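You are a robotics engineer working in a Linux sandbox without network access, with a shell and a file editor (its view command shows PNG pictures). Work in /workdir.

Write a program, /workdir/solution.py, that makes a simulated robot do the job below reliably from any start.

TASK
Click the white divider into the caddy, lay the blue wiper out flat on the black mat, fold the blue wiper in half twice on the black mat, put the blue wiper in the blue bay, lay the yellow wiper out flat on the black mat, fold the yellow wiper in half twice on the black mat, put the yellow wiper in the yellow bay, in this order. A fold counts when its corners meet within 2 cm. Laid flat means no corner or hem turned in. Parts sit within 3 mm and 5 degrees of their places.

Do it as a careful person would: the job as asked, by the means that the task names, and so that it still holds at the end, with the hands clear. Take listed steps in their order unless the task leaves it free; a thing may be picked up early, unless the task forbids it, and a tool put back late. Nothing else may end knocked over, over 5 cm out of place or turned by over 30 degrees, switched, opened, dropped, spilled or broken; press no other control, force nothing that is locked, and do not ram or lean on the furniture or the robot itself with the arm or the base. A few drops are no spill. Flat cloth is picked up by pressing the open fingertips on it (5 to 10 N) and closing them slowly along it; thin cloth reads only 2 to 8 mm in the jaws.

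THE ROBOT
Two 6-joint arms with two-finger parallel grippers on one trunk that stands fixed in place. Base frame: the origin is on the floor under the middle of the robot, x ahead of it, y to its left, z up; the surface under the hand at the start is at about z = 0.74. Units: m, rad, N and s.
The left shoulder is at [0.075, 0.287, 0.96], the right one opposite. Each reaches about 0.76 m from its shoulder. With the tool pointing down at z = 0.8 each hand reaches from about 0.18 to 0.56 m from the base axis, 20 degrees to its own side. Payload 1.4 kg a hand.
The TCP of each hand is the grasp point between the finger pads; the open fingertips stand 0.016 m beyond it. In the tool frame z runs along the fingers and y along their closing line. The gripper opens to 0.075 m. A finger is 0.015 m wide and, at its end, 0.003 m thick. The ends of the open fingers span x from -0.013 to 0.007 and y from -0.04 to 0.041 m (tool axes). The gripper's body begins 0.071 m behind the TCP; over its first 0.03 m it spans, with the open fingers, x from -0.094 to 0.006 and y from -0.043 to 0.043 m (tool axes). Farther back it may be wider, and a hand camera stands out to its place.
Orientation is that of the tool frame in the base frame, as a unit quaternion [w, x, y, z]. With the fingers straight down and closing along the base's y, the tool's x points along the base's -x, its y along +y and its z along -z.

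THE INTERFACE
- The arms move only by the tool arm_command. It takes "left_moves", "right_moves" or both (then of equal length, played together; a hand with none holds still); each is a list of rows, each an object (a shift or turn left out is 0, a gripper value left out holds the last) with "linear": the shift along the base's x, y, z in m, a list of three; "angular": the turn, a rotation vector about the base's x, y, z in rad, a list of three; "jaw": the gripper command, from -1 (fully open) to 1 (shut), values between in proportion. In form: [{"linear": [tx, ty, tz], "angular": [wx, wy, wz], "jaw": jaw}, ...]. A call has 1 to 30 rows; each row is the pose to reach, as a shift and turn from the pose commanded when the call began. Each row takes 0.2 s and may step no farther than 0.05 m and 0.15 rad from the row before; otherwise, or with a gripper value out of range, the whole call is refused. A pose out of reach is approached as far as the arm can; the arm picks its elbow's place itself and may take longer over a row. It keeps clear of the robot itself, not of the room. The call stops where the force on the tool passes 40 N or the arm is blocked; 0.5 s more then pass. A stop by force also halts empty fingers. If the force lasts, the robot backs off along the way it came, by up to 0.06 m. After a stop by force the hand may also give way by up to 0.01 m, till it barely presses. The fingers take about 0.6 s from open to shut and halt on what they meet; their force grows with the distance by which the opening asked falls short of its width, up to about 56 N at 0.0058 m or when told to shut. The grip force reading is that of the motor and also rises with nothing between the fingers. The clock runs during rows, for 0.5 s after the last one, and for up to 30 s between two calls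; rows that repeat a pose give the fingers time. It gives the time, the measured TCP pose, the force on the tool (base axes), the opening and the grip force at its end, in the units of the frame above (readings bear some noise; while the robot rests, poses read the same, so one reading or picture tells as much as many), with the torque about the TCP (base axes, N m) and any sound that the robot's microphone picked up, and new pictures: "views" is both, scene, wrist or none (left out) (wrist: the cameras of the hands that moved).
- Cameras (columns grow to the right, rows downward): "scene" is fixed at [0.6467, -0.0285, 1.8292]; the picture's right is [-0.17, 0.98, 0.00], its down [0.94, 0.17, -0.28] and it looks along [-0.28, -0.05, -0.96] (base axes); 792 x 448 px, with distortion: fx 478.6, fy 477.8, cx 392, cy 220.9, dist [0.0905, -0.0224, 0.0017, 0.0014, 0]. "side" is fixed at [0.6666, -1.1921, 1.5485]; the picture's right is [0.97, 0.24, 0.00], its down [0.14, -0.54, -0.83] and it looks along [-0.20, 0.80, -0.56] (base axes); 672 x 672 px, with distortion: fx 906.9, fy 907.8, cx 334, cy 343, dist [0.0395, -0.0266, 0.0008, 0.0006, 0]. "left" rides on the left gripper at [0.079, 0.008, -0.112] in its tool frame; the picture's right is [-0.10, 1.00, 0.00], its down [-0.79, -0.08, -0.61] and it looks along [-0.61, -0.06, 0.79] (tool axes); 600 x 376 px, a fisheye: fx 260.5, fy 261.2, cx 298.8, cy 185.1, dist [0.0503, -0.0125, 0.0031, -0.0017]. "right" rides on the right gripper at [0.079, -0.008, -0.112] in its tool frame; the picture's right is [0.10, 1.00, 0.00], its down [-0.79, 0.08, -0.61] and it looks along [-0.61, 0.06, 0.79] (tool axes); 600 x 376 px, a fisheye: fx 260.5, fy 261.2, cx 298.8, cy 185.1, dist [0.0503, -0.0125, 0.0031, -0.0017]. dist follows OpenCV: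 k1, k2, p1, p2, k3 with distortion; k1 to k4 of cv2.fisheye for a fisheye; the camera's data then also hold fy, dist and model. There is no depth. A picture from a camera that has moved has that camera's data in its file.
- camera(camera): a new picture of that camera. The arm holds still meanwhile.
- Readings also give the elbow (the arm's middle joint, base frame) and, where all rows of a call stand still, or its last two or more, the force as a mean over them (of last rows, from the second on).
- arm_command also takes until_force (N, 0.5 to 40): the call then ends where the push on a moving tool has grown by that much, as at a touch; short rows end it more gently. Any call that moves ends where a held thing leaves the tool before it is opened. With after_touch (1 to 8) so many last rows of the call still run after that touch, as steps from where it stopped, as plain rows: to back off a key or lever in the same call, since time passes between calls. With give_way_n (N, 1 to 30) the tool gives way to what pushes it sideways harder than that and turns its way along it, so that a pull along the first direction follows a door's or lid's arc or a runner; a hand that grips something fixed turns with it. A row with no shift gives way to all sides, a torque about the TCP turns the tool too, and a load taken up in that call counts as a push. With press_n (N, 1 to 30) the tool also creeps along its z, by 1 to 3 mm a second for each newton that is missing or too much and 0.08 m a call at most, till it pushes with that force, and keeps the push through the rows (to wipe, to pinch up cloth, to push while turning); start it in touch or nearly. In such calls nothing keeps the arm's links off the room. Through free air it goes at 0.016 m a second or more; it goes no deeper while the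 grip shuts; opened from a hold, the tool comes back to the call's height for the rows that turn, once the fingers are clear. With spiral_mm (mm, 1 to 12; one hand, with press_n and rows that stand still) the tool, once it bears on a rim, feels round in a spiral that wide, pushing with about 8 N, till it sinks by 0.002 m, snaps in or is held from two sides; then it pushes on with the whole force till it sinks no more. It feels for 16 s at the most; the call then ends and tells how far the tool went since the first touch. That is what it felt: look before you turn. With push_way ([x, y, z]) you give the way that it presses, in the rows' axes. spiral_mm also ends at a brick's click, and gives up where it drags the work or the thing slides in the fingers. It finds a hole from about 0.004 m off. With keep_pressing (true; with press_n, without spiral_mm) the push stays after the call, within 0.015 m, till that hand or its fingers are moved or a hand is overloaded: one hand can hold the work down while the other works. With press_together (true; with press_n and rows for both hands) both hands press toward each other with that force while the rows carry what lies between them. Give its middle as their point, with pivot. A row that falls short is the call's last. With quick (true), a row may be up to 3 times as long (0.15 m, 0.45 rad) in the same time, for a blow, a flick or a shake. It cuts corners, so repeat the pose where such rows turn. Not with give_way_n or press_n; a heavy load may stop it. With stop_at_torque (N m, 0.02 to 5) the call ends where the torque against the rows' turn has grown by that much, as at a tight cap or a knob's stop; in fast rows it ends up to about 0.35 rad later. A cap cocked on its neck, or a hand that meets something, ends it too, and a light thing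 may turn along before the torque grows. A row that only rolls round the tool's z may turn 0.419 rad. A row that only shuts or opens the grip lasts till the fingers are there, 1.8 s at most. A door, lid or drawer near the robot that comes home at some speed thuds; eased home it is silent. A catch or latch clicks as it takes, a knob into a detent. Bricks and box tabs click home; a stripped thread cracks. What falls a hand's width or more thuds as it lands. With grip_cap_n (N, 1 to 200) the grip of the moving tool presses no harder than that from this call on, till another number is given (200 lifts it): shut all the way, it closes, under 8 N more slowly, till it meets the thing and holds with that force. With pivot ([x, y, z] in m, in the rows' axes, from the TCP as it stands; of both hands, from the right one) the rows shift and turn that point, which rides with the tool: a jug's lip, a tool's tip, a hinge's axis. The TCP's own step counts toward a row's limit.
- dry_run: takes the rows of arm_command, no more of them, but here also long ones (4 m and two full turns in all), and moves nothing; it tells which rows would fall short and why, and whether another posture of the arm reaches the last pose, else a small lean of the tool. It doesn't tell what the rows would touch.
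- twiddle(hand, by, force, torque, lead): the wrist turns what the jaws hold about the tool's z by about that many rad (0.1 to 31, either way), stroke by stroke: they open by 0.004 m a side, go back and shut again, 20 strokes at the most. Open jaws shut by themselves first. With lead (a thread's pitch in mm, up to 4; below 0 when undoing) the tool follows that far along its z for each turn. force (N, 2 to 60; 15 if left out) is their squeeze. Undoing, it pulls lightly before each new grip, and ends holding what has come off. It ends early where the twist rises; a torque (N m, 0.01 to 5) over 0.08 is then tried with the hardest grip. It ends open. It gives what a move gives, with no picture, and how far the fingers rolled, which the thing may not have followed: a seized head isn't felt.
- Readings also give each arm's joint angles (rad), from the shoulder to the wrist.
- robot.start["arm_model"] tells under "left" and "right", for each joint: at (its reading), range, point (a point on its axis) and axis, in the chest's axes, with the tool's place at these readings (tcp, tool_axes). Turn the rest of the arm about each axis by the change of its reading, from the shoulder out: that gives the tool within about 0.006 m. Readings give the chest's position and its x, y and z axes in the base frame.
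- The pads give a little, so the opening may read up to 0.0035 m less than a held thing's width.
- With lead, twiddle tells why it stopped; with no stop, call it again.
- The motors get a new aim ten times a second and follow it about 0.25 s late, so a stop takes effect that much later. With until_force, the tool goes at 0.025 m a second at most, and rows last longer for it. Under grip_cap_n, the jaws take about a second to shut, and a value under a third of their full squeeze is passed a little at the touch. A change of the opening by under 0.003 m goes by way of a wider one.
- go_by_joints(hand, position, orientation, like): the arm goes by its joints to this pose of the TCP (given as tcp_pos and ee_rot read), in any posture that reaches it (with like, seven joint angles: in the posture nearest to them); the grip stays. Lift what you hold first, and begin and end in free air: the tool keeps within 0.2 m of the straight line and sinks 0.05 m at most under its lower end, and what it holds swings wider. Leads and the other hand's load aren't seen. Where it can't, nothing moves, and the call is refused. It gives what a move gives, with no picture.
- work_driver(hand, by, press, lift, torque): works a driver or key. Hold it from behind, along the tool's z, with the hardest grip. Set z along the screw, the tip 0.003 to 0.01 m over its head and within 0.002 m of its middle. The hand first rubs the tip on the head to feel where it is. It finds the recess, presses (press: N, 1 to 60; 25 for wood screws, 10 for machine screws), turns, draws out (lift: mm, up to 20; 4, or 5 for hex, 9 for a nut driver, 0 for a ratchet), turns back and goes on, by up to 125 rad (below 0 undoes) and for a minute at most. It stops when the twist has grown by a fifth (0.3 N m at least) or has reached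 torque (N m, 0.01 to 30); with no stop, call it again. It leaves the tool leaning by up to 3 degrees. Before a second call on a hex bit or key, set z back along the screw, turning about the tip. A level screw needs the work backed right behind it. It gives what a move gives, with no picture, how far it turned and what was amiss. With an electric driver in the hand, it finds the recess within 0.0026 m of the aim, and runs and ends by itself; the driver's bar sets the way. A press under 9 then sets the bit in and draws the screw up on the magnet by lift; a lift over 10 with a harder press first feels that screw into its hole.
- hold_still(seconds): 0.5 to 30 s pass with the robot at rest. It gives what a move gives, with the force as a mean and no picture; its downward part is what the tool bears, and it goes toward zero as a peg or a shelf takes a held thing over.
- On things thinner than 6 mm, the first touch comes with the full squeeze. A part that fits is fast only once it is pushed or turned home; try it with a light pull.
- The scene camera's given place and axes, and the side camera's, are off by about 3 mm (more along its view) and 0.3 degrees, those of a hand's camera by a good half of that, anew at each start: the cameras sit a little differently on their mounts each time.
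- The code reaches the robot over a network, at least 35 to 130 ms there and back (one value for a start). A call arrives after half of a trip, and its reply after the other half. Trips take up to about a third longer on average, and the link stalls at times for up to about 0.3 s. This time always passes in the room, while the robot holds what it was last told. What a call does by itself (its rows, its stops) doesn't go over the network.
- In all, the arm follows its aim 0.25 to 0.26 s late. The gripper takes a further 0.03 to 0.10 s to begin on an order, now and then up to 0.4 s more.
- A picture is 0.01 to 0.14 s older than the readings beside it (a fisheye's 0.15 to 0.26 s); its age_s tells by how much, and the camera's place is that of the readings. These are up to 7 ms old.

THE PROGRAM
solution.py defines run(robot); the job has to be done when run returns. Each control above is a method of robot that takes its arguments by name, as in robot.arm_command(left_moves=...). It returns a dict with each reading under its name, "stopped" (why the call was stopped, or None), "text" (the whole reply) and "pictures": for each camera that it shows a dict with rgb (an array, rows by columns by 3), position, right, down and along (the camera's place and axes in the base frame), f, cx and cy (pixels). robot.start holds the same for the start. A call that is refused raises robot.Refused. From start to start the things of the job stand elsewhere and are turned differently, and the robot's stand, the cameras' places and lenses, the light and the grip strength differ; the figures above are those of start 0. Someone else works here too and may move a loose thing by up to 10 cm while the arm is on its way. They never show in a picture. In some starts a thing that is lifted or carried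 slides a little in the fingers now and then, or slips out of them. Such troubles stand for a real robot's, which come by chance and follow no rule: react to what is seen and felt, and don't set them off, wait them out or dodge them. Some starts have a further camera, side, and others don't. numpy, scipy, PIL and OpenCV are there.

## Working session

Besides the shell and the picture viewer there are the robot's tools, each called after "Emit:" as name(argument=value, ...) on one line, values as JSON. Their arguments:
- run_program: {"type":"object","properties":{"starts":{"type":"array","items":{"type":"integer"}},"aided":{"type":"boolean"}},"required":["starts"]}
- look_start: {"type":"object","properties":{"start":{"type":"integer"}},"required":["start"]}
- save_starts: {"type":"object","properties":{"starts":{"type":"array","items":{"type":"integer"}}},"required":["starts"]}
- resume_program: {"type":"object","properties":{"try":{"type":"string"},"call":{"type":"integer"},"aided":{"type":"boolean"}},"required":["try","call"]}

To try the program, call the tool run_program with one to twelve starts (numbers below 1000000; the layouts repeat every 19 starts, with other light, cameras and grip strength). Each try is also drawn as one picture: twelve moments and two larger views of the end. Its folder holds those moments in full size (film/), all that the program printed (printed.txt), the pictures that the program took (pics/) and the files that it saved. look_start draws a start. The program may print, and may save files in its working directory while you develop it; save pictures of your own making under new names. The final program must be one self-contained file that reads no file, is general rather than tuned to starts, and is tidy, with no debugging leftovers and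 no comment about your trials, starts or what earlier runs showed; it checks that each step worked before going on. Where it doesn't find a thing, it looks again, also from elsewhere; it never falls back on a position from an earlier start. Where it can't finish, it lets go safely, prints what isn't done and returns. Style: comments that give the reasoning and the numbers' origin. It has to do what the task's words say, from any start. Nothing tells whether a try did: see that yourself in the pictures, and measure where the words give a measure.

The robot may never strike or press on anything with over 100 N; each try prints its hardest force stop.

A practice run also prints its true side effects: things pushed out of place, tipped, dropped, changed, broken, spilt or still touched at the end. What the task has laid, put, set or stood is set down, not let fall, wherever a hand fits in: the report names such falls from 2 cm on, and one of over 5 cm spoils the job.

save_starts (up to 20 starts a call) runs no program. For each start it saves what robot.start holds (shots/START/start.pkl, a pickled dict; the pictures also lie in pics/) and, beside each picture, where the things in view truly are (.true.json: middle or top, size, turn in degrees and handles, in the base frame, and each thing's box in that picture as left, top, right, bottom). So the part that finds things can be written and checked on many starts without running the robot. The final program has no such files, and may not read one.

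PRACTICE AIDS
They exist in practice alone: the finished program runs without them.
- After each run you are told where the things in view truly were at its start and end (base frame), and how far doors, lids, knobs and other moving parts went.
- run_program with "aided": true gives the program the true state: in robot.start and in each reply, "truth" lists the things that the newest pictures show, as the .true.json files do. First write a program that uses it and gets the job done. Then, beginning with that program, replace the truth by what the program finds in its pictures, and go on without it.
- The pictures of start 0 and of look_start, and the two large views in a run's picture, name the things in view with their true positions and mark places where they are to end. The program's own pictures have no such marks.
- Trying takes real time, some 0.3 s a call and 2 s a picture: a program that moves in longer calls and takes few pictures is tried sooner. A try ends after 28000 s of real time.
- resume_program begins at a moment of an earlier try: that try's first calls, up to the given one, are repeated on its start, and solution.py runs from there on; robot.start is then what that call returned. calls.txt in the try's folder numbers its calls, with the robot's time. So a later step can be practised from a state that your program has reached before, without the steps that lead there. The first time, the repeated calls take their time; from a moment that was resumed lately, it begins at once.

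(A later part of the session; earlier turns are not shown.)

View /workdir/tmp/a.png

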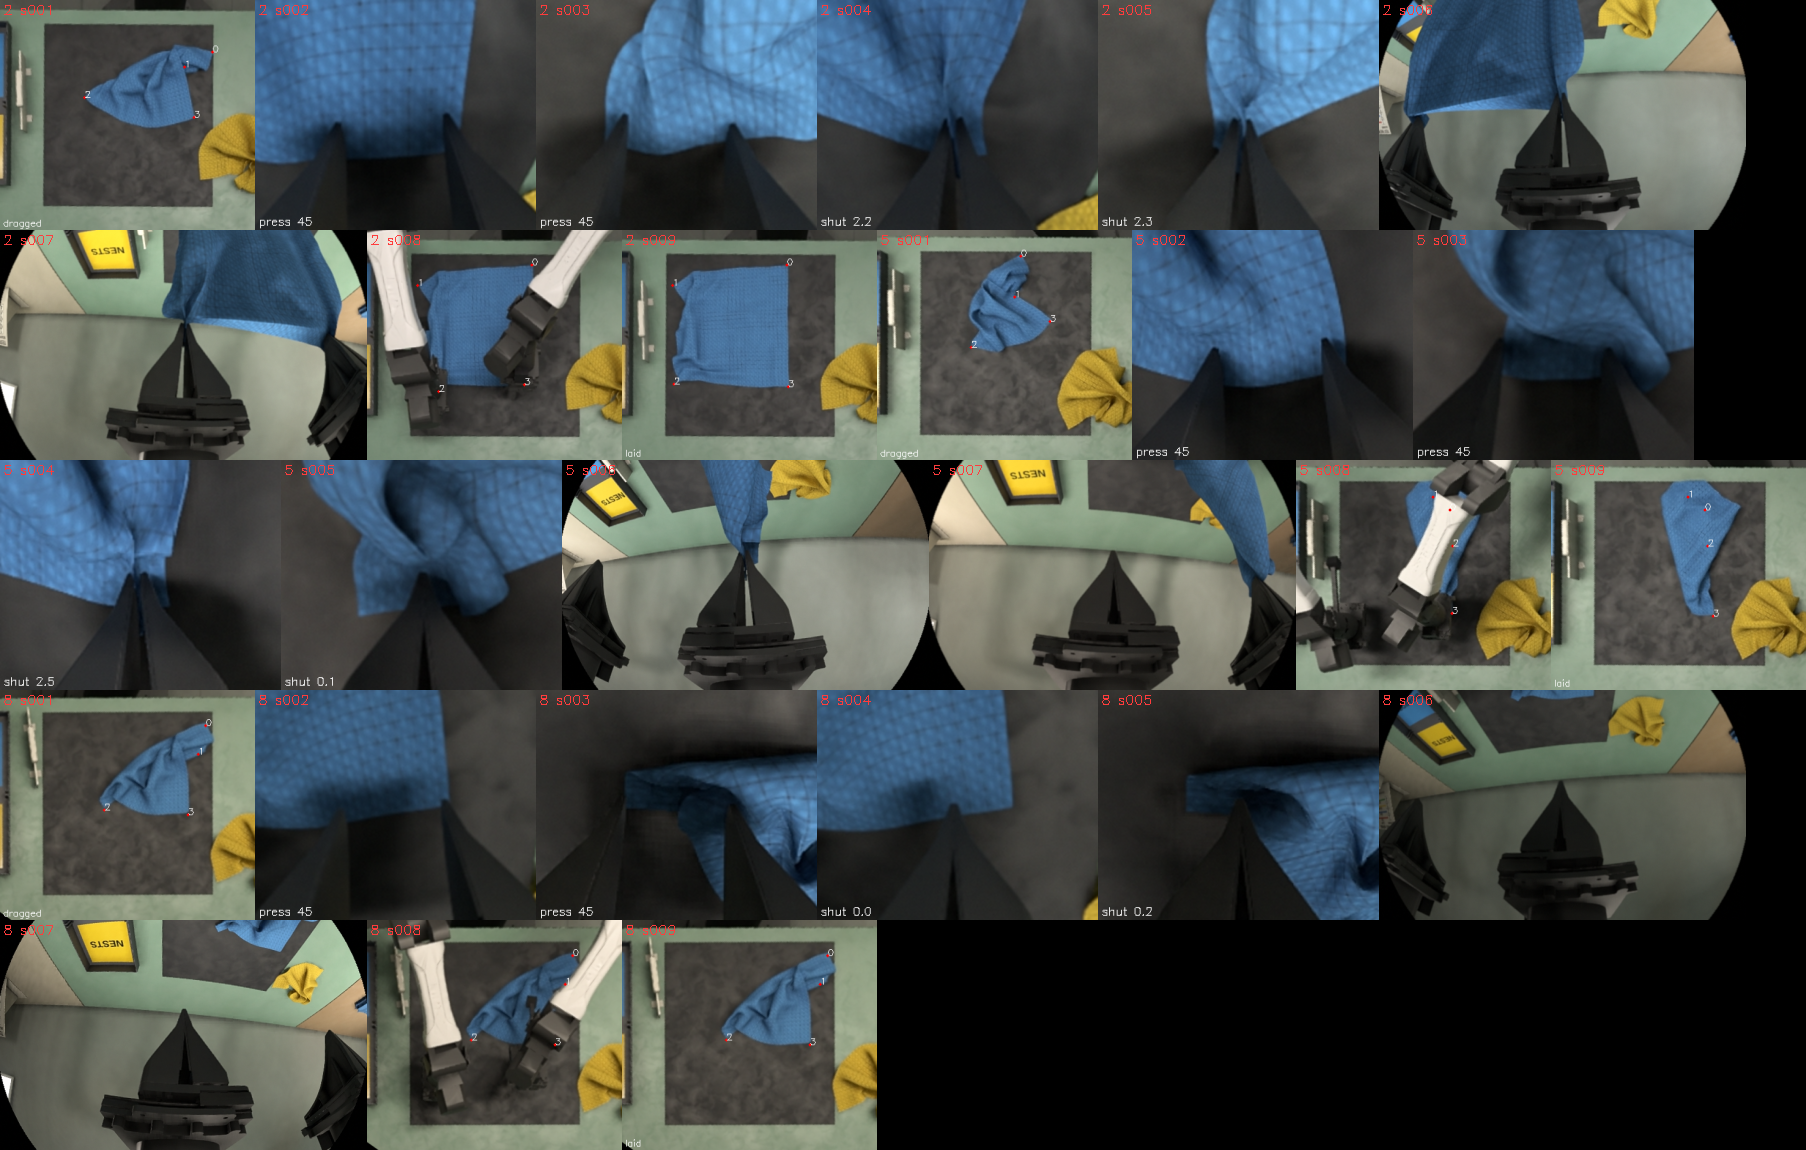

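```bash
cd /workdir; ls; cat parts/10_geometry.py parts/20_landmarks.py
```

```text
__pycache__
dev.py
ex.py
lib0.py
parts
pics
runs
shots
show.py
sn.py
solution.py
start0
t_err.py
t_loc.py
tmp
vis.py
import itertools

import cv2
import numpy as np
from scipy.spatial.transform import Rotation

# ----------------------------------------------------------------------------------------------
# Geometry and cameras. Lengths are in m; headings and tilts are in degrees.
# ----------------------------------------------------------------------------------------------

TABLE_Z = 0.74  # from the robot's description
UP = np.array([0.0, 0.0, 1.0])
norm = np.linalg.norm


class Trouble(Exception):
    """A step could not be done."""


def wrap(angle, period=360):
    return (angle + period / 2) % period - period / 2


def heading(v):
    return np.degrees(np.arctan2(v[1], v[0]))


def toward(angle):
    return np.array([np.cos(np.radians(angle)), np.sin(np.radians(angle)), 0.0])


def unit(v):
    return np.asarray(v, float) / (norm(v) + 1e-12)


def at(point, z):
    return np.array([point[0], point[1], z])


def mix(a, b, share):
    return a + (b - a) * share


def rectangle(middle, length, width, angle):
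    """Corners, anticlockwise, of a level rectangle whose length lies along the heading."""
    u, v = toward(angle) * length / 2, toward(angle + 90) * width / 2
    return middle + np.array([-u - v, u - v, u + v, v - u])


def depth_inside(polygon, points):
    """How far each point lies inside a convex anticlockwise polygon (below 0: outside)."""
    a = np.asarray(polygon)[:, :2]
    along = np.roll(a, -1, axis=0) - a
    inward = np.column_stack([-along[:, 1], along[:, 0]]) / norm(along, axis=1)[:, None]
    return (np.asarray(points)[..., :2] @ inward.T - (a * inward).sum(1)).min(-1)


def project(cam, points):
    """Pixels of points in the base frame, by OpenCV's two lens models."""
    d = np.asarray(points, float) - cam["position"]
    x, y, z = d @ cam["right"], d @ cam["down"], d @ cam["along"]
    k = cam.get("dist", np.zeros(5))
    if cam.get("model") == "fisheye":
        r = np.hypot(x, y) + 1e-12
        t = np.arctan2(r, z)
        t2 = t * t
        s = t * (1 + t2 * (k[0] + t2 * (k[1] + t2 * (k[2] + t2 * k[3])))) / r
        u, v = x * s, y * s
    else:
        a, b = x / z, y / z
        r2 = a * a + b * b
        s = 1 + r2 * (k[0] + r2 * (k[1] + r2 * k[4]))
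        u = a * s + 2 * k[2] * a * b + k[3] * (r2 + 2 * a * a)
        v = b * s + k[2] * (r2 + 2 * b * b) + 2 * k[3] * a * b
    return np.stack([cam["f"] * u + cam["cx"], cam.get("fy", cam["f"]) * v + cam["cy"]], -1)


def sample(image, pixels):
    pixels = pixels.astype(np.float32)
    return cv2.remap(image, pixels[..., 0], pixels[..., 1], cv2.INTER_LINEAR)


def displaced(cam, error, pivot):
    """The camera turned by the rotation vector error[:3] about pivot and shifted by error[3:]."""
    turn = Rotation.from_rotvec(error[:3]).as_matrix()
    axes = {name: turn @ cam[name] for name in ("right", "down", "along")}
    return dict(cam, position=pivot + turn @ (cam["position"] - pivot) + error[3:], **axes)


class TopView:
    """A picture redrawn on a level plane: rows run along the base's x, columns along its y."""

    def __init__(self, cam, low, high, z, pitch):
        self.low, self.z, self.pitch = np.asarray(low[:2], float), z, pitch
        x, y = np.meshgrid(np.arange(low[0], high[0], pitch), np.arange(low[1], high[1], pitch),
                           indexing="ij")
        self.points = np.stack([x, y, np.full_like(x, z)], -1)
        pixels = project(cam, self.points)
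        self.rgb = sample(cam["rgb"].astype(np.float32), pixels)
        self.seen = sample(cam["clear"].astype(np.float32), pixels) > 0.99
        self.seen &= (self.points - cam["position"]) @ cam["along"] > 0

    def place(self, cells):
        """Base-frame points of OpenCV (column, row) cells."""
        xy = self.low + np.reshape(cells, (-1, 2))[:, ::-1] * self.pitch
        return np.column_stack([xy, np.full(len(xy), self.z)])

    def cell(self, points):
        return ((np.asarray(points)[..., :2] - self.low) / self.pitch)[..., ::-1]


# ----------------------------------------------------------------------------------------------
# Straight edges as landmarks. The hand is truly some degrees and millimetres from where it is
# read, so its camera is located by the borders of the mat, the table top and the bay labels.
# ----------------------------------------------------------------------------------------------

GREEN_EDGE, LABEL_EDGE = 0, 1  # what lies on an edge's bright side


def greenish(rgb):
    """Where the table top shows. Ratios of channels stay the same in shade and in light."""
    log = np.log(rgb + 6)
    green = log[..., 1] - (log[..., 0] + log[..., 2]) / 2  # table about 0.2, grey things 0
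    return (green > 0.08) & (np.abs(log[..., 0] - log[..., 2] + 0.08) < 0.42)


def edge_points(polygon, bright_inside, kind, step):
    """Rows of (point, direction to the bright side, kind) round an anticlockwise polygon."""
    rows = []
    for a, b in zip(polygon, np.roll(polygon, -1, axis=0)):
        along = unit(b - a)
        bright = np.cross(UP, along) * (1 if bright_inside else -1)
        rows += [[*(a + along * s), *bright, kind]
                 for s in np.arange(step, norm(b - a) - step / 2, step)]
    return np.array(rows)


def edge_layers(cam):
    """Brightness, is table green, is strongly coloured, is not hidden."""
    rgb = cv2.GaussianBlur(cam["rgb"].astype(np.float32), (0, 0), 0.7)
    soft = cv2.GaussianBlur(rgb, (0, 0), 1.0)
    coloured = np.abs(np.log((soft[..., 0] + 6) / (soft[..., 2] + 6))) > 0.55
    return np.dstack([rgb[..., 1], greenish(soft), coloured, cam["clear"]]).astype(np.float32)


def match_edges(cam, layers, edges, reach):
    """Seek each edge point up to reach pixels across its edge: indices, pixels, normals."""
    points, bright = edges[:, :3], edges[:, 3:6]
    pixel = project(cam, points)
    along = project(cam, points + 0.001 * np.cross(bright, UP)) - pixel
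    normal = along[:, ::-1] * [-1, 1] / (norm(along, axis=1)[:, None] + 1e-12)
    per_mm = ((project(cam, points + 0.001 * bright) - pixel) * normal).sum(1)
    normal *= np.sign(per_mm)[:, None]
    shown = ((pixel > 3) & (pixel < np.array(layers.shape[1::-1]) - 4)).all(1)
    ahead = (points - cam["position"]) @ cam["along"] > 0.02
    index = np.flatnonzero(shown & ahead & (np.abs(per_mm) > 0.1))
    if not len(index):
        return index, pixel[index], normal[index]
    steps = np.arange(-reach - 4, reach + 4.01, 0.5)
    line = sample(layers, pixel[index, None] + steps[:, None] * normal[index, None])
    k = 7  # the two sides are read 3.5 pixels from the edge, outside the lens's blur
    steps, here, light, dark = steps[k:-k], line[:, k:-k], line[:, 2 * k:], line[:, :-2 * k]
    slope = line[:, k + 1:1 - k, 0] - line[:, k - 1:-1 - k, 0]
    good = (light[..., 3] > 0.99) & (dark[..., 3] > 0.99) & (dark[..., 1:3] < 0.5).all(-1)
    good &= light[..., 0] + 4 > 1.2 * (dark[..., 0] + 4)
    good &= (light[..., 1] > 0.5) == (edges[index, 6, None] == GREEN_EDGE)
    good[:, 1:-1] &= (slope[:, 1:-1] >= slope[:, :-2]) & (slope[:, 1:-1] > slope[:, 2:])
    good[:, [0, -1]] = False
    score = good * slope / (here[..., 0] + 10) * np.exp(-0.5 * (steps / reach) ** 2)
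    row = np.flatnonzero(score.max(1) > 0.03)
    peak, index = score.argmax(1)[row], index[row]
    a, b, c = (slope[row, peak + i] for i in (-1, 0, 1))
    offset = steps[peak] + 0.25 * (a - c) / (a - 2 * b + c - 1e-9)
    return index, pixel[index] + offset[:, None] * normal[index], normal[index]


def fit_edges(cam_of, layers, edges, guess, spread, reaches):
    """Robustly fit the parameters x of cam_of(x), narrowing the search from round to round.

    spread is the covariance of the guess. Gives x, the information that the picture alone
    holds about x, and the indices of the edge points that fit within a pixel.
    """
    x, prior = guess.copy(), np.linalg.inv(spread)
    for reach in reaches:
        index, pixel, normal = match_edges(cam_of(x), layers, edges, reach)
        if len(index) < 6:
            return guess, np.zeros_like(prior), index[:0]

        def miss(v):
            return ((project(cam_of(v), edges[index, :3]) - pixel) * normal).sum(1)

        now, step = miss(x), np.zeros(len(x))
        slope = np.column_stack([(miss(x + 1e-4 * e) - now) / 1e-4 for e in np.eye(len(x))])
        for scale in reach / np.array([2, 3, 5, 7, 7]):
            left = now + slope @ step
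            weight = 1 / (1 + (left / scale) ** 2) / (2 * scale) ** 2
            information = slope.T @ (slope * weight[:, None])
            step -= np.linalg.solve(information + prior,
                                    slope.T @ (weight * left) + prior @ (x + step - guess))
        x = x + step
    return x, information, index[np.abs(miss(x)) < 1]
```

```bash
cd /workdir; cat parts/30_arms.py; cat dev.py; cat solution.py; cat sn.py
```

```text
# ----------------------------------------------------------------------------------------------
# The arms. A pose is (place of the fingertips, orientation of the tool).
# ----------------------------------------------------------------------------------------------

HANDS = ("left", "right")
SIDE = {"left": 1, "right": -1}
TIP = np.array([-0.003, 0.0, 0.016])  # middle of the fingers' ends, from the TCP, in tool axes
OPEN = 0.075
POINT_DOWN = Rotation.from_matrix(np.diag([-1.0, 1.0, -1.0]))
# Link lengths and joint ranges, read off robot.start["arm_model"].
SHOULDER_OUT, SHOULDER_Z, UPPER_ARM, FOREARM, WRIST_LINK = 0.02, 0.96, 0.264, 0.2522, 0.074
WRIST_FROM_TCP = np.array([-0.0442, 0.0, -0.1665])
# The hand's camera hangs under a tool that leans outward: at this tilt it clears the table by 2 cm.
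LOW_TILT = 38


def tool(yaw, tilt=0.0):
    """Fingers down, closing across the heading yaw, their tips leaning that way by tilt."""
    return Rotation.from_euler("ZY", [yaw, -tilt], degrees=True) * POINT_DOWN


def yaw_and_tilt(turn):
    across, fingers = turn.as_matrix().T[1:]
    yaw = wrap(heading(across) - 90)
    return yaw, np.degrees(np.arctan2(fingers @ toward(yaw), -fingers[2]))


class Hand:
    """One arm's reach, and what its camera has shown about the error of its readings."""

    # The error (rotation vector, shift) is taken as offsets of the six joints, plus the scene
    # camera's own offset, plus a part that changes over a hand's width, plus the gears' play.
    JOINT_SPREAD = np.radians([1.5, 2.5, 3.5, 4.0, 1.5, 2.5]) ** 2
    FRAME_SPREAD = np.diag([0.006] * 3 + [0.006] * 3) ** 2
    LOCAL_SPREAD = np.diag([0.005] * 3 + [0.002] * 3) ** 2
    PLAY_SPREAD = np.diag([0.003] * 3 + [0.0015] * 3) ** 2

    def __init__(self, name, start):
        self.name = name
        self.base = at(start["arm_model"][name]["point"][0], SHOULDER_Z)
        self.sightings, self.weights = [], []

    def posture(self, tip, turn):
        """Inverse kinematics: least room to a joint's end (rad), the joints' axes and places."""
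        axes = turn.as_matrix()
        wrist = tip + axes @ (WRIST_FROM_TCP - TIP)
        out = unit(at(wrist - self.base, 0))
        across = np.array([-out[1], out[0], 0.0])
        pitch = np.arctan2(axes[:, 2] @ out, axes[2, 2]) % (2 * np.pi)
        shoulder = self.base + SHOULDER_OUT * out
        knuckle = wrist - WRIST_LINK * (np.sin(pitch) * out + np.cos(pitch) * UP)
        span = knuckle - shoulder
        cosine = (span @ span - UPPER_ARM ** 2 - FOREARM ** 2) / (2 * UPPER_ARM * FOREARM)
        bend = np.arccos(min(max(cosine, -1), 1))
        lift = np.arctan2(span @ out, span[2]) - np.arctan2(FOREARM * np.sin(bend),
                                                            UPPER_ARM + FOREARM * np.cos(bend))
        elbow = shoulder + UPPER_ARM * (np.sin(lift) * out + np.cos(lift) * UP)
        swing = np.sin(pitch) * UP - np.cos(pitch) * out
        # The elbow reads 0.24 rad when straight; it is kept 0.3 rad short of that singularity.
        room = min(bend - 0.3, 2.814 - bend, 2.059 - lift, 1.535 + lift,
                   1.535 - abs(pitch - lift - bend - 0.24),
                   2.059 - np.arccos(min(max(-axes[:, 0] @ swing, -1), 1)))
        return (room, np.array([UP, across, across, across, swing, axes[:, 2]]),
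                np.array([self.base, shoulder, elbow, knuckle, wrist, wrist]))

    def bearing(self, point):
        return heading(point - self.base)

    def least_tilt(self, tip, yaw, least=0):
        """The least tilt with which the fingertips reach a place, or None."""
        most = min(80, LOW_TILT + 250 * max(tip[2] - TABLE_Z - 0.01, 0))
        for tilt in np.arange(min(least, most), most + 1, 2):
            if self.posture(tip, tool(yaw, tilt))[0] > 0.13:
                return tilt
        return None

    def pose(self, tip, yaw, least=0):
        tilt = self.least_tilt(tip, yaw, least)
        return tip, tool(yaw, max(least, LOW_TILT) if tilt is None else tilt)

    def _features(self, tip, turn):
        _, axes, places = self.posture(tip, turn)
        jacobian = np.hstack([axes, np.cross(axes, tip - places)]).T
        return jacobian, np.concatenate([tip / 0.12, turn.as_matrix().ravel() / 1.2])

    def _kinship(self, a, b):
        near = np.exp(-0.5 * np.sum((a[1] - b[1]) ** 2))
        return (a[0] * self.JOINT_SPREAD) @ b[0].T + self.FRAME_SPREAD + near * self.LOCAL_SPREAD

    def error(self, tip, turn):
        """The expected error of the readings at a pose (Gaussian process regression)."""
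        if not self.sightings:
            return np.zeros(6)
        here = self._features(tip, turn)
        error = sum(self._kinship(here, s[0]) @ w for s, w in zip(self.sightings, self.weights))
        # The play stays as last seen so long as the hand has hardly moved.
        still = np.exp(-0.5 * np.sum((here[1] - self.sightings[-1][0][1]) ** 2) / 0.6 ** 2)
        return error + still * self.PLAY_SPREAD @ self.weights[-1]

    def learn(self, tip, turn, error, spread):
        self.sightings = self.sightings[-19:] + [(self._features(tip, turn), error, spread)]
        matrix = np.block([[self._kinship(a[0], b[0]) + (a is b) * (a[2] + self.PLAY_SPREAD)
                            for b in self.sightings] for a in self.sightings])
        errors = np.concatenate([s[1] for s in self.sightings])
        self.weights = np.linalg.solve(matrix, errors).reshape(-1, 6)

    def corrected(self, pose, sign):
        """From a read pose to the true one (sign 1), or back (sign -1)."""
        error = sign * self.error(*pose)
        return pose[0] + error[3:], Rotation.from_rotvec(error[:3]) * pose[1]


class Arms:
    """Moves the hands to true poses and gives pictures with true camera places."""

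    def __init__(self, robot):
        self.robot, self.reply = robot, robot.start
        self.hand = {name: Hand(name, robot.start) for name in HANDS}
        self.commanded = {name: self.read(name) for name in HANDS}
        self.landmarks = None
        self.tint = {}

    def read(self, name):
        w, x, y, z = self.reply[name + "_ee_rot"]
        turn = Rotation.from_quat([x, y, z, w])
        return self.reply[name + "_tcp_pos"] + turn.apply(TIP), turn

    def where(self, name):
        return self.hand[name].corrected(self.read(name), 1)

    def gap(self, name):
        return self.reply[name + "_finger_gap"]

    def push(self, name):
        """How hard the hand bears on what is under it."""
        return self.reply.get(name + "_mean force", self.reply[name + "_force"])[2]

    def play(self, rows, views=None, **options):
        """Play each hand's rows of (fingertips, orientation, opening), given as they are read.

        Tells whether all of them were reached.
        """
        count = len(next(iter(rows.values())))
        for first in range(0, count, 30):
            call = dict(options)
            for name in rows:
                tip, turn = self.commanded[name]
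                moves = call[name + "_moves"] = []
                for to, to_turn, gap in rows[name][first:first + 30]:
                    shift = to - to_turn.apply(TIP) - tip + turn.apply(TIP)
                    moves.append({"linear": shift.tolist(),
                                  "angular": (to_turn * turn.inv()).as_rotvec().tolist()})
                    if gap is not None:
                        moves[-1]["jaw"] = float(np.clip(1 - 2 * gap / OPEN, -1, 1))
                    self.commanded[name] = to, to_turn
            if views and first + 30 >= count:
                call["views"] = views
            self.reply = self.robot.arm_command(**call)
            short = bool(self.reply["stopped"]) or "out of reach" in self.reply["text"]
            if short or "press_n" in options:
                self.commanded.update({name: self.read(name) for name in rows})
            if short:
                return False
        return True

    def move(self, ways, speed=0.15, gap=None, rest=0, **options):
        """Move hands together through true poses: ways holds a pose or a list for each hand."""
        ways = {name: way if isinstance(way, list) else [way] for name, way in ways.items()}
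        rows, last = {name: [] for name in ways}, dict(self.commanded)
        for stage in zip(*ways.values()):
            goal = {name: self.hand[name].corrected(pose, -1) for name, pose in zip(ways, stage)}
            shift = {name: goal[name][0] - last[name][0] for name in ways}
            swing = {name: (goal[name][1] * last[name][1].inv()).as_rotvec() for name in ways}
            # A row lasts 0.2 s and may turn 0.15 rad.
            count = max(int(max(norm(shift[name]) / (0.2 * speed), norm(swing[name]) / 0.12))
                        for name in ways) + 1
            for name, share in itertools.product(ways, np.arange(1, count + 1) / count):
                rows[name].append((last[name][0] + share * shift[name],
                                   Rotation.from_rotvec(share * swing[name]) * last[name][1], gap))
            last = goal
        return self.play({name: r + r[-1:] * rest for name, r in rows.items()}, **options)

    def stay(self, names, gaps, **options):
        """Hold the pose for one row for each opening in gaps (None leaves the fingers be)."""
        return self.play({name: [(*self.commanded[name], gap) for gap in gaps] for name in names},
                         **options)

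    def rise(self, names, height, **options):
        """Lift straight up, leaning the tool only where the reach needs it."""
        poses = {name: self.where(name) for name in names}
        done = self.move({name: self.hand[name].pose(tip + height * UP, *yaw_and_tilt(turn))
                          for name, (tip, turn) in poses.items()}, **options)
        self.settle(names)
        return done

    def settle(self, names):
        """In free air the arm rests where it is told: this sheds what pressing left unknown."""
        self.commanded.update({name: self.read(name) for name in names})

    def picture(self, camera):
        """The picture that came with the last move, or a new one, without its colour cast."""
        cam = self.reply["pictures"].pop(camera, None)
        cam = dict(cam or self.robot.camera(camera=camera)["pictures"][camera])
        cam["rgb"] = cam["rgb"] * self.tint.get(camera, np.ones(3, np.float32))
        cam["clear"] = np.ones(cam["rgb"].shape[:2], bool)
        if camera in HANDS:
            cam["clear"] = clear_of_gripper(cam, *self.read(camera), self.gap(camera))
        return cam

    def look(self, name):
        """A picture of the hand's camera at its true place; the hand learns from it."""
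        cam, hand, (tip, turn) = self.picture(name), self.hand[name], self.read(name)
        layers, guess = edge_layers(cam), hand.error(tip, turn)
        # Unseen, the hand may be 6 degrees (30 pixels) off; later, a degree or two.
        tries = [(0.06, 0.012, (30, 20, 10, 5, 3, 3))]
        if len(hand.sightings) > 1:
            tries = [(0.015, 0.006, (12, 7, 4, 3))]
        for angle, shift, reaches in tries:
            spread = np.diag([angle] * 3 + [shift] * 3) ** 2
            error, information, fitted = fit_edges(lambda x: displaced(cam, x, tip), layers,
                                                   self.landmarks, guess, spread, reaches)
            if len(fitted) >= 35:
                hand.learn(tip, turn, error, np.linalg.inv(information / 2 + np.eye(6) * 100))
                break
        return displaced(cam, hand.error(tip, turn), tip)


def clear_of_gripper(cam, tip, turn, gap):
    """The pixels of a hand's camera that lie inside its image circle and beside the gripper."""
    g = gap / 2
    # Hulls, in tool axes, that just cover a finger and the gripper's body in the picture.
    finger = np.array([(0.004, g - 0.001, 0.018), (0.004, g + 0.005, 0.018),
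                       (0.008, g + 0.013, -0.03), (0.012, g + 0.021, -0.068),
                       (0.004, g + 0.02, -0.082), (-0.055, g - 0.002, -0.068),
                       (0.008, g - 0.001, -0.068)])
    body = [(0.008, s * y, z) for s in (1, -1)
            for y, z in ((0.044, -0.071), (0, -0.071), (0.04, -0.095), (0.03, -0.125))]
    clear = np.zeros(cam["rgb"].shape[:2], np.uint8)
    cv2.circle(clear, (round(cam["cx"]), round(cam["cy"])), clear.shape[1] // 2 - 2, 1, -1)
    for solid in (finger, finger * [1, -1, 1], body):
        pixels = project(cam, tip + turn.apply(solid - TIP))
        cv2.fillConvexPoly(clear, cv2.convexHull(pixels.astype(np.int32)), 0)
    return clear > 0


"""Development layer: loads the parts, logs to log.txt, keeps the truth."""
import glob, time, os, re, builtins, pickle, traceback
for _f in sorted(glob.glob('/workdir/parts/*.py')): exec(compile(open(_f).read(),_f,'exec'))
A=np.array
np.set_printoptions(suppress=True,linewidth=200,precision=4)
_log=None
def print(*a):
    global _log
    if _log is None: _log=open('log.txt','w')
    builtins.print(*a,file=_log,flush=True)
TRUTH={}
class Spy:
    def __init__(s,robot): s.r=robot; s.start=robot.start; s.Refused=robot.Refused; s.n=0; s.t=robot.start.get('t',0); s.keep(robot.start)
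    def keep(s,r):
        for x in r.get('truth',[]): TRUTH[x['name']]=x
    def __getattr__(s,name):
        def f(**kw):
            t0=time.time(); r=getattr(s.r,name)(**kw); s.n+=1; s.keep(r)
            if name=='arm_command':
                who='/'.join(x.name for x in traceback.extract_stack()[:-1] if x.name not in('play','g','<module>','_run_code','_run_module_as_main','run','move'))[-26:]
                o=''
                for h in HANDS:
                    if h+'_moves' in kw: o+=' | %s %s F%s gap %.1f g%.0f'%(h[0],r[h+'_tcp_pos'],r.get(h+'_mean force',r[h+'_force']),r[h+'_finger_gap']*1e3,r[h+'_grasp_force'])
                print('#%d %s t%.0f(+%.1f)'%(s.n,who,r['t'],r['t']-s.t)+o); s.t=r['t']
                for l in r['text'].split('\n'):
                    if not l.startswith(('t:','left_','right_','chest','left joints','right joints','stops so far')): print('      >>',l[:170])
            return r
        return f
_learn=Hand.learn
def learn(s,tip,turn,e,sp):
    g=s.error(tip,turn); _learn(s,tip,turn,e,sp); n=s.error(tip,turn)
    print('   look',s.name[0],np.degrees(n[:3]).round(1),(n[3:]*1e3).round(1),'change',np.degrees(n[:3]-g[:3]).round(1),((n-g)[3:]*1e3).round(1),'sd %.1f'%(np.sqrt(np.diag(sp)[3:].max())*1e3))
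Hand.learn=learn
def guard(f):
    def g(robot):
        try: f(Spy(robot))
        except Exception: print(traceback.format_exc()); builtins.print('EXC')
    return g
def seed(): return int(re.search(r'start(\d+)',os.getcwd()).group(1))
def own(name): return A(TRUTH[name+' wiper']['own_corners'])
def show(n):
    t=TRUTH.get(n+' wiper')
    if t: print('   TRUTH',n,t['own_corners'],t['lies_open'],t['top_z'])
_n=[0]
def save(im,label=''):
    im=np.ascontiguousarray(np.clip(im,0,255).astype(np.uint8)); cv2.putText(im,label,(4,im.shape[0]-6),0,0.45,(255,255,255),1)
    _n[0]+=1; cv2.imwrite('s%03d.png'%_n[0],im[:,:,::-1]); print('SNAP',_n[0],label)
def snap(c,name,label='',mid=None,r=(0.27,0.3),res=0.0016):
    m=A(TRUTH['black mat']['top'] if mid is None else mid)
    v=TopView(c,m[:2]-r,m[:2]+r,0.744,res); im=np.clip(v.rgb,0,255).astype(np.uint8)
    for i,p in enumerate(own(name)):
        q=tuple(np.round(v.cell(p)).astype(int)); cv2.circle(im,q,2,(255,0,0),-1); cv2.putText(im,str(i),q,0,0.45,(255,255,255),1)
    save(im,label); show(name)
def tipview(c,label=''): save(cv2.resize(c['rgb'][60:240,190:410],None,fx=1.5,fy=1.5,interpolation=cv2.INTER_CUBIC),label)
def true_arms(robot):
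    a=Arms(robot)
    if 'black mat' not in TRUTH: a.picture('scene')
    m=A(TRUTH['black mat']['top']); k=at(TRUTH['wiper caddy']['centre'],0.744)
    a.landmarks=np.vstack([edge_points(rectangle(m,.43,.4,0),False,0,0.008),edge_points(rectangle(m+[.107,-.024,-.003],.714,1.192,0),True,0,0.015)]+[edge_points(rectangle(k+[s*.095,0,0],.151,.152,0),True,1,0.005) for s in(1,-1)])
    return a,m
def d_park(a,names=HANDS):
    a.move({n:(A([0.18,0.53*SIDE[n],0.93]),tool(45*SIDE[n])) for n in names},speed=0.2,views='scene'); a.settle(names); return a.picture('scene')
def d_mask(f,name):
    v=(f[...,2]-f[...,0])/(f[...,2]+f[...,0]+20); return v>0.25 if name=='blue' else v<-0.38
def d_inward(c,name,p,r=0.03):
    v=TopView(c,p[:2]-r,p[:2]+r,p[2],0.001); d=v.points[d_mask(v.rgb,name)]-p; return heading(d[norm(d,axis=1)<r].mean(0))
def d_spot(p,diag,yaw,gap,m=0.01):
    y=toward(yaw+90); return A(p)+sum(e*(m+gap/2*abs(y@e)) for e in(toward(diag+45),toward(diag-45)))
def d_yaw(a,h,pts,cands):
    def cost(y):
        c=0
        for p,turn in pts:
            t=a.hand[h].least_tilt(p,y+turn); c+=1000 if t is None else t+0.1*abs(wrap(y+turn-a.hand[h].bearing(p)))
        return c
    return min(cands,key=cost)
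def d_line(a,h,p,q,y0,y1,n=5,t0=0,t1=0): return [a.hand[h].pose(mix(p,q,k/n),mix(y0,y1,k/n),mix(t0,t1,k/n)) for k in range(1,n+1)]
def d_pinch(a,G,gap,F=7,n=3,pics=False,hover=0.07):
    """G: hand -> (tip on the surface, yaw[, tilt])"""
    P={h:a.hand[h].pose(*g) for h,g in G.items()}
    a.move({h:a.hand[h].pose(p+hover*UP,*yaw_and_tilt(R)) for h,(p,R) in P.items()},gap=gap,rest=1,views='wrist'); a.settle(P); [a.look(h) for h in P]
    a.move({h:[(p+.015*UP,R),(p+.002*UP,R)] for h,(p,R) in P.items()},speed=0.06)
    a.stay(P,[None]*5,press_n=F,views='wrist' if pics else None)
    if pics: [tipview(a.picture(h),'press %d'%(gap*1e3)) for h in P]
    a.stay(P,list(np.linspace(gap,0,n+1)[1:]),press_n=F,views='wrist' if pics else None)
    if pics: [tipview(a.picture(h),'shut %.1f'%(a.gap(h)*1e3)) for h in P]
import sys; sys.path.insert(0,'/workdir')
from dev import *
@guard
def run(robot):
    a,m=true_arms(robot); c=d_park(a); name='blue'; gap=0.045; L_='left'
    C=own(name); dg=d_inward(c,name,C[2])
    e=A([m[0]-0.03,m[1]-0.06,0.765]); turn=wrap(110-dg)
    yaw=d_yaw(a,L_,[(C[2],0),(e,turn)],[wrap(dg+k) for k in range(0,360,15)]); p=d_spot(C[2],dg,yaw,gap)
    d_pinch(a,{L_:(p,yaw)},gap); a.rise([L_],0.025)
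    a.move({L_:d_line(a,L_,p+.025*UP,e,yaw,yaw+turn)},speed=0.1); a.move({L_:a.hand[L_].pose(at(e,0.746),yaw+turn)})
    a.stay([L_],[None]*3+[0.02,0.04,0.06],press_n=3); a.rise([L_],0.08); c=d_park(a); snap(c,name,'dragged')
    C=own(name); G={}
    W=0.195;L=0.26; x1=m[0]+0.08; yc=m[1]-0.04
    for h,i,fin in(('left',3,-135),('right',2,135)):
        dg=d_inward(c,name,C[i]); yaw=wrap(dg-fin); print(h,dg,yaw); G[h]=(at(d_spot(C[i],dg,yaw,gap),0.744),yaw)
    d_pinch(a,G,gap,pics=True); a.rise(HANDS,0.05)
    def seq(*ws): return {h:[a.hand[h].pose(A([x,yc+SIDE[h]*W/2,z]),0,t) for x,z,t in ws] for h in HANDS}
    a.move(seq((0.42,0.9,0),(0.4,1.06,30)),speed=0.1,rest=4,views='wrist'); show(name); a.settle(HANDS); [save(a.look(h)['rgb']) for h in HANDS]
    a.move(seq((x1-L-0.05,1.03,25)),speed=0.1,rest=4)
    a.move(seq((x1-L,0.743+L-.03,15),(x1-L/2,0.743+L/2-.03,10),(x1-0.03,0.755,0),(x1,0.747,0)),speed=0.1,views='scene'); snap(a.picture('scene'),name)
    a.stay(HANDS,[None]*3+[0.02,0.04,0.055],press_n=3); a.rise(HANDS,0.08); c=d_park(a); snap(c,name,'laid')
import sys,glob,os,re
from lib0 import *
# sn.py ncols height patterns : flow layout of snapshots
n=int(sys.argv[1]); H=int(sys.argv[2]); rows=[[]]; w=0
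for p in sys.argv[3:]:
    last=None
    for f in sorted(glob.glob(p),key=lambda f:[int(x) for x in re.findall(r'\d+',f)]):
        im=cv2.imread(f); k=H/im.shape[0]; im=cv2.resize(im,(int(im.shape[1]*k),H),interpolation=cv2.INTER_AREA if k<1 else cv2.INTER_CUBIC)
        cv2.putText(im,re.search(r'start(\d+)',f).group(1)+' '+os.path.basename(f)[:-4],(3,14),0,0.45,(60,60,255),1)
        if w+im.shape[1]>n: rows.append([]); w=0
        rows[-1].append(im); w+=im.shape[1]
rows=[np.hstack(r) for r in rows if r]; W=max(r.shape[1] for r in rows)
cv2.imwrite('/workdir/tmp/a.png',np.vstack([np.pad(r,((0,0),(0,W-r.shape[1]),(0,0))) for r in rows]))
```

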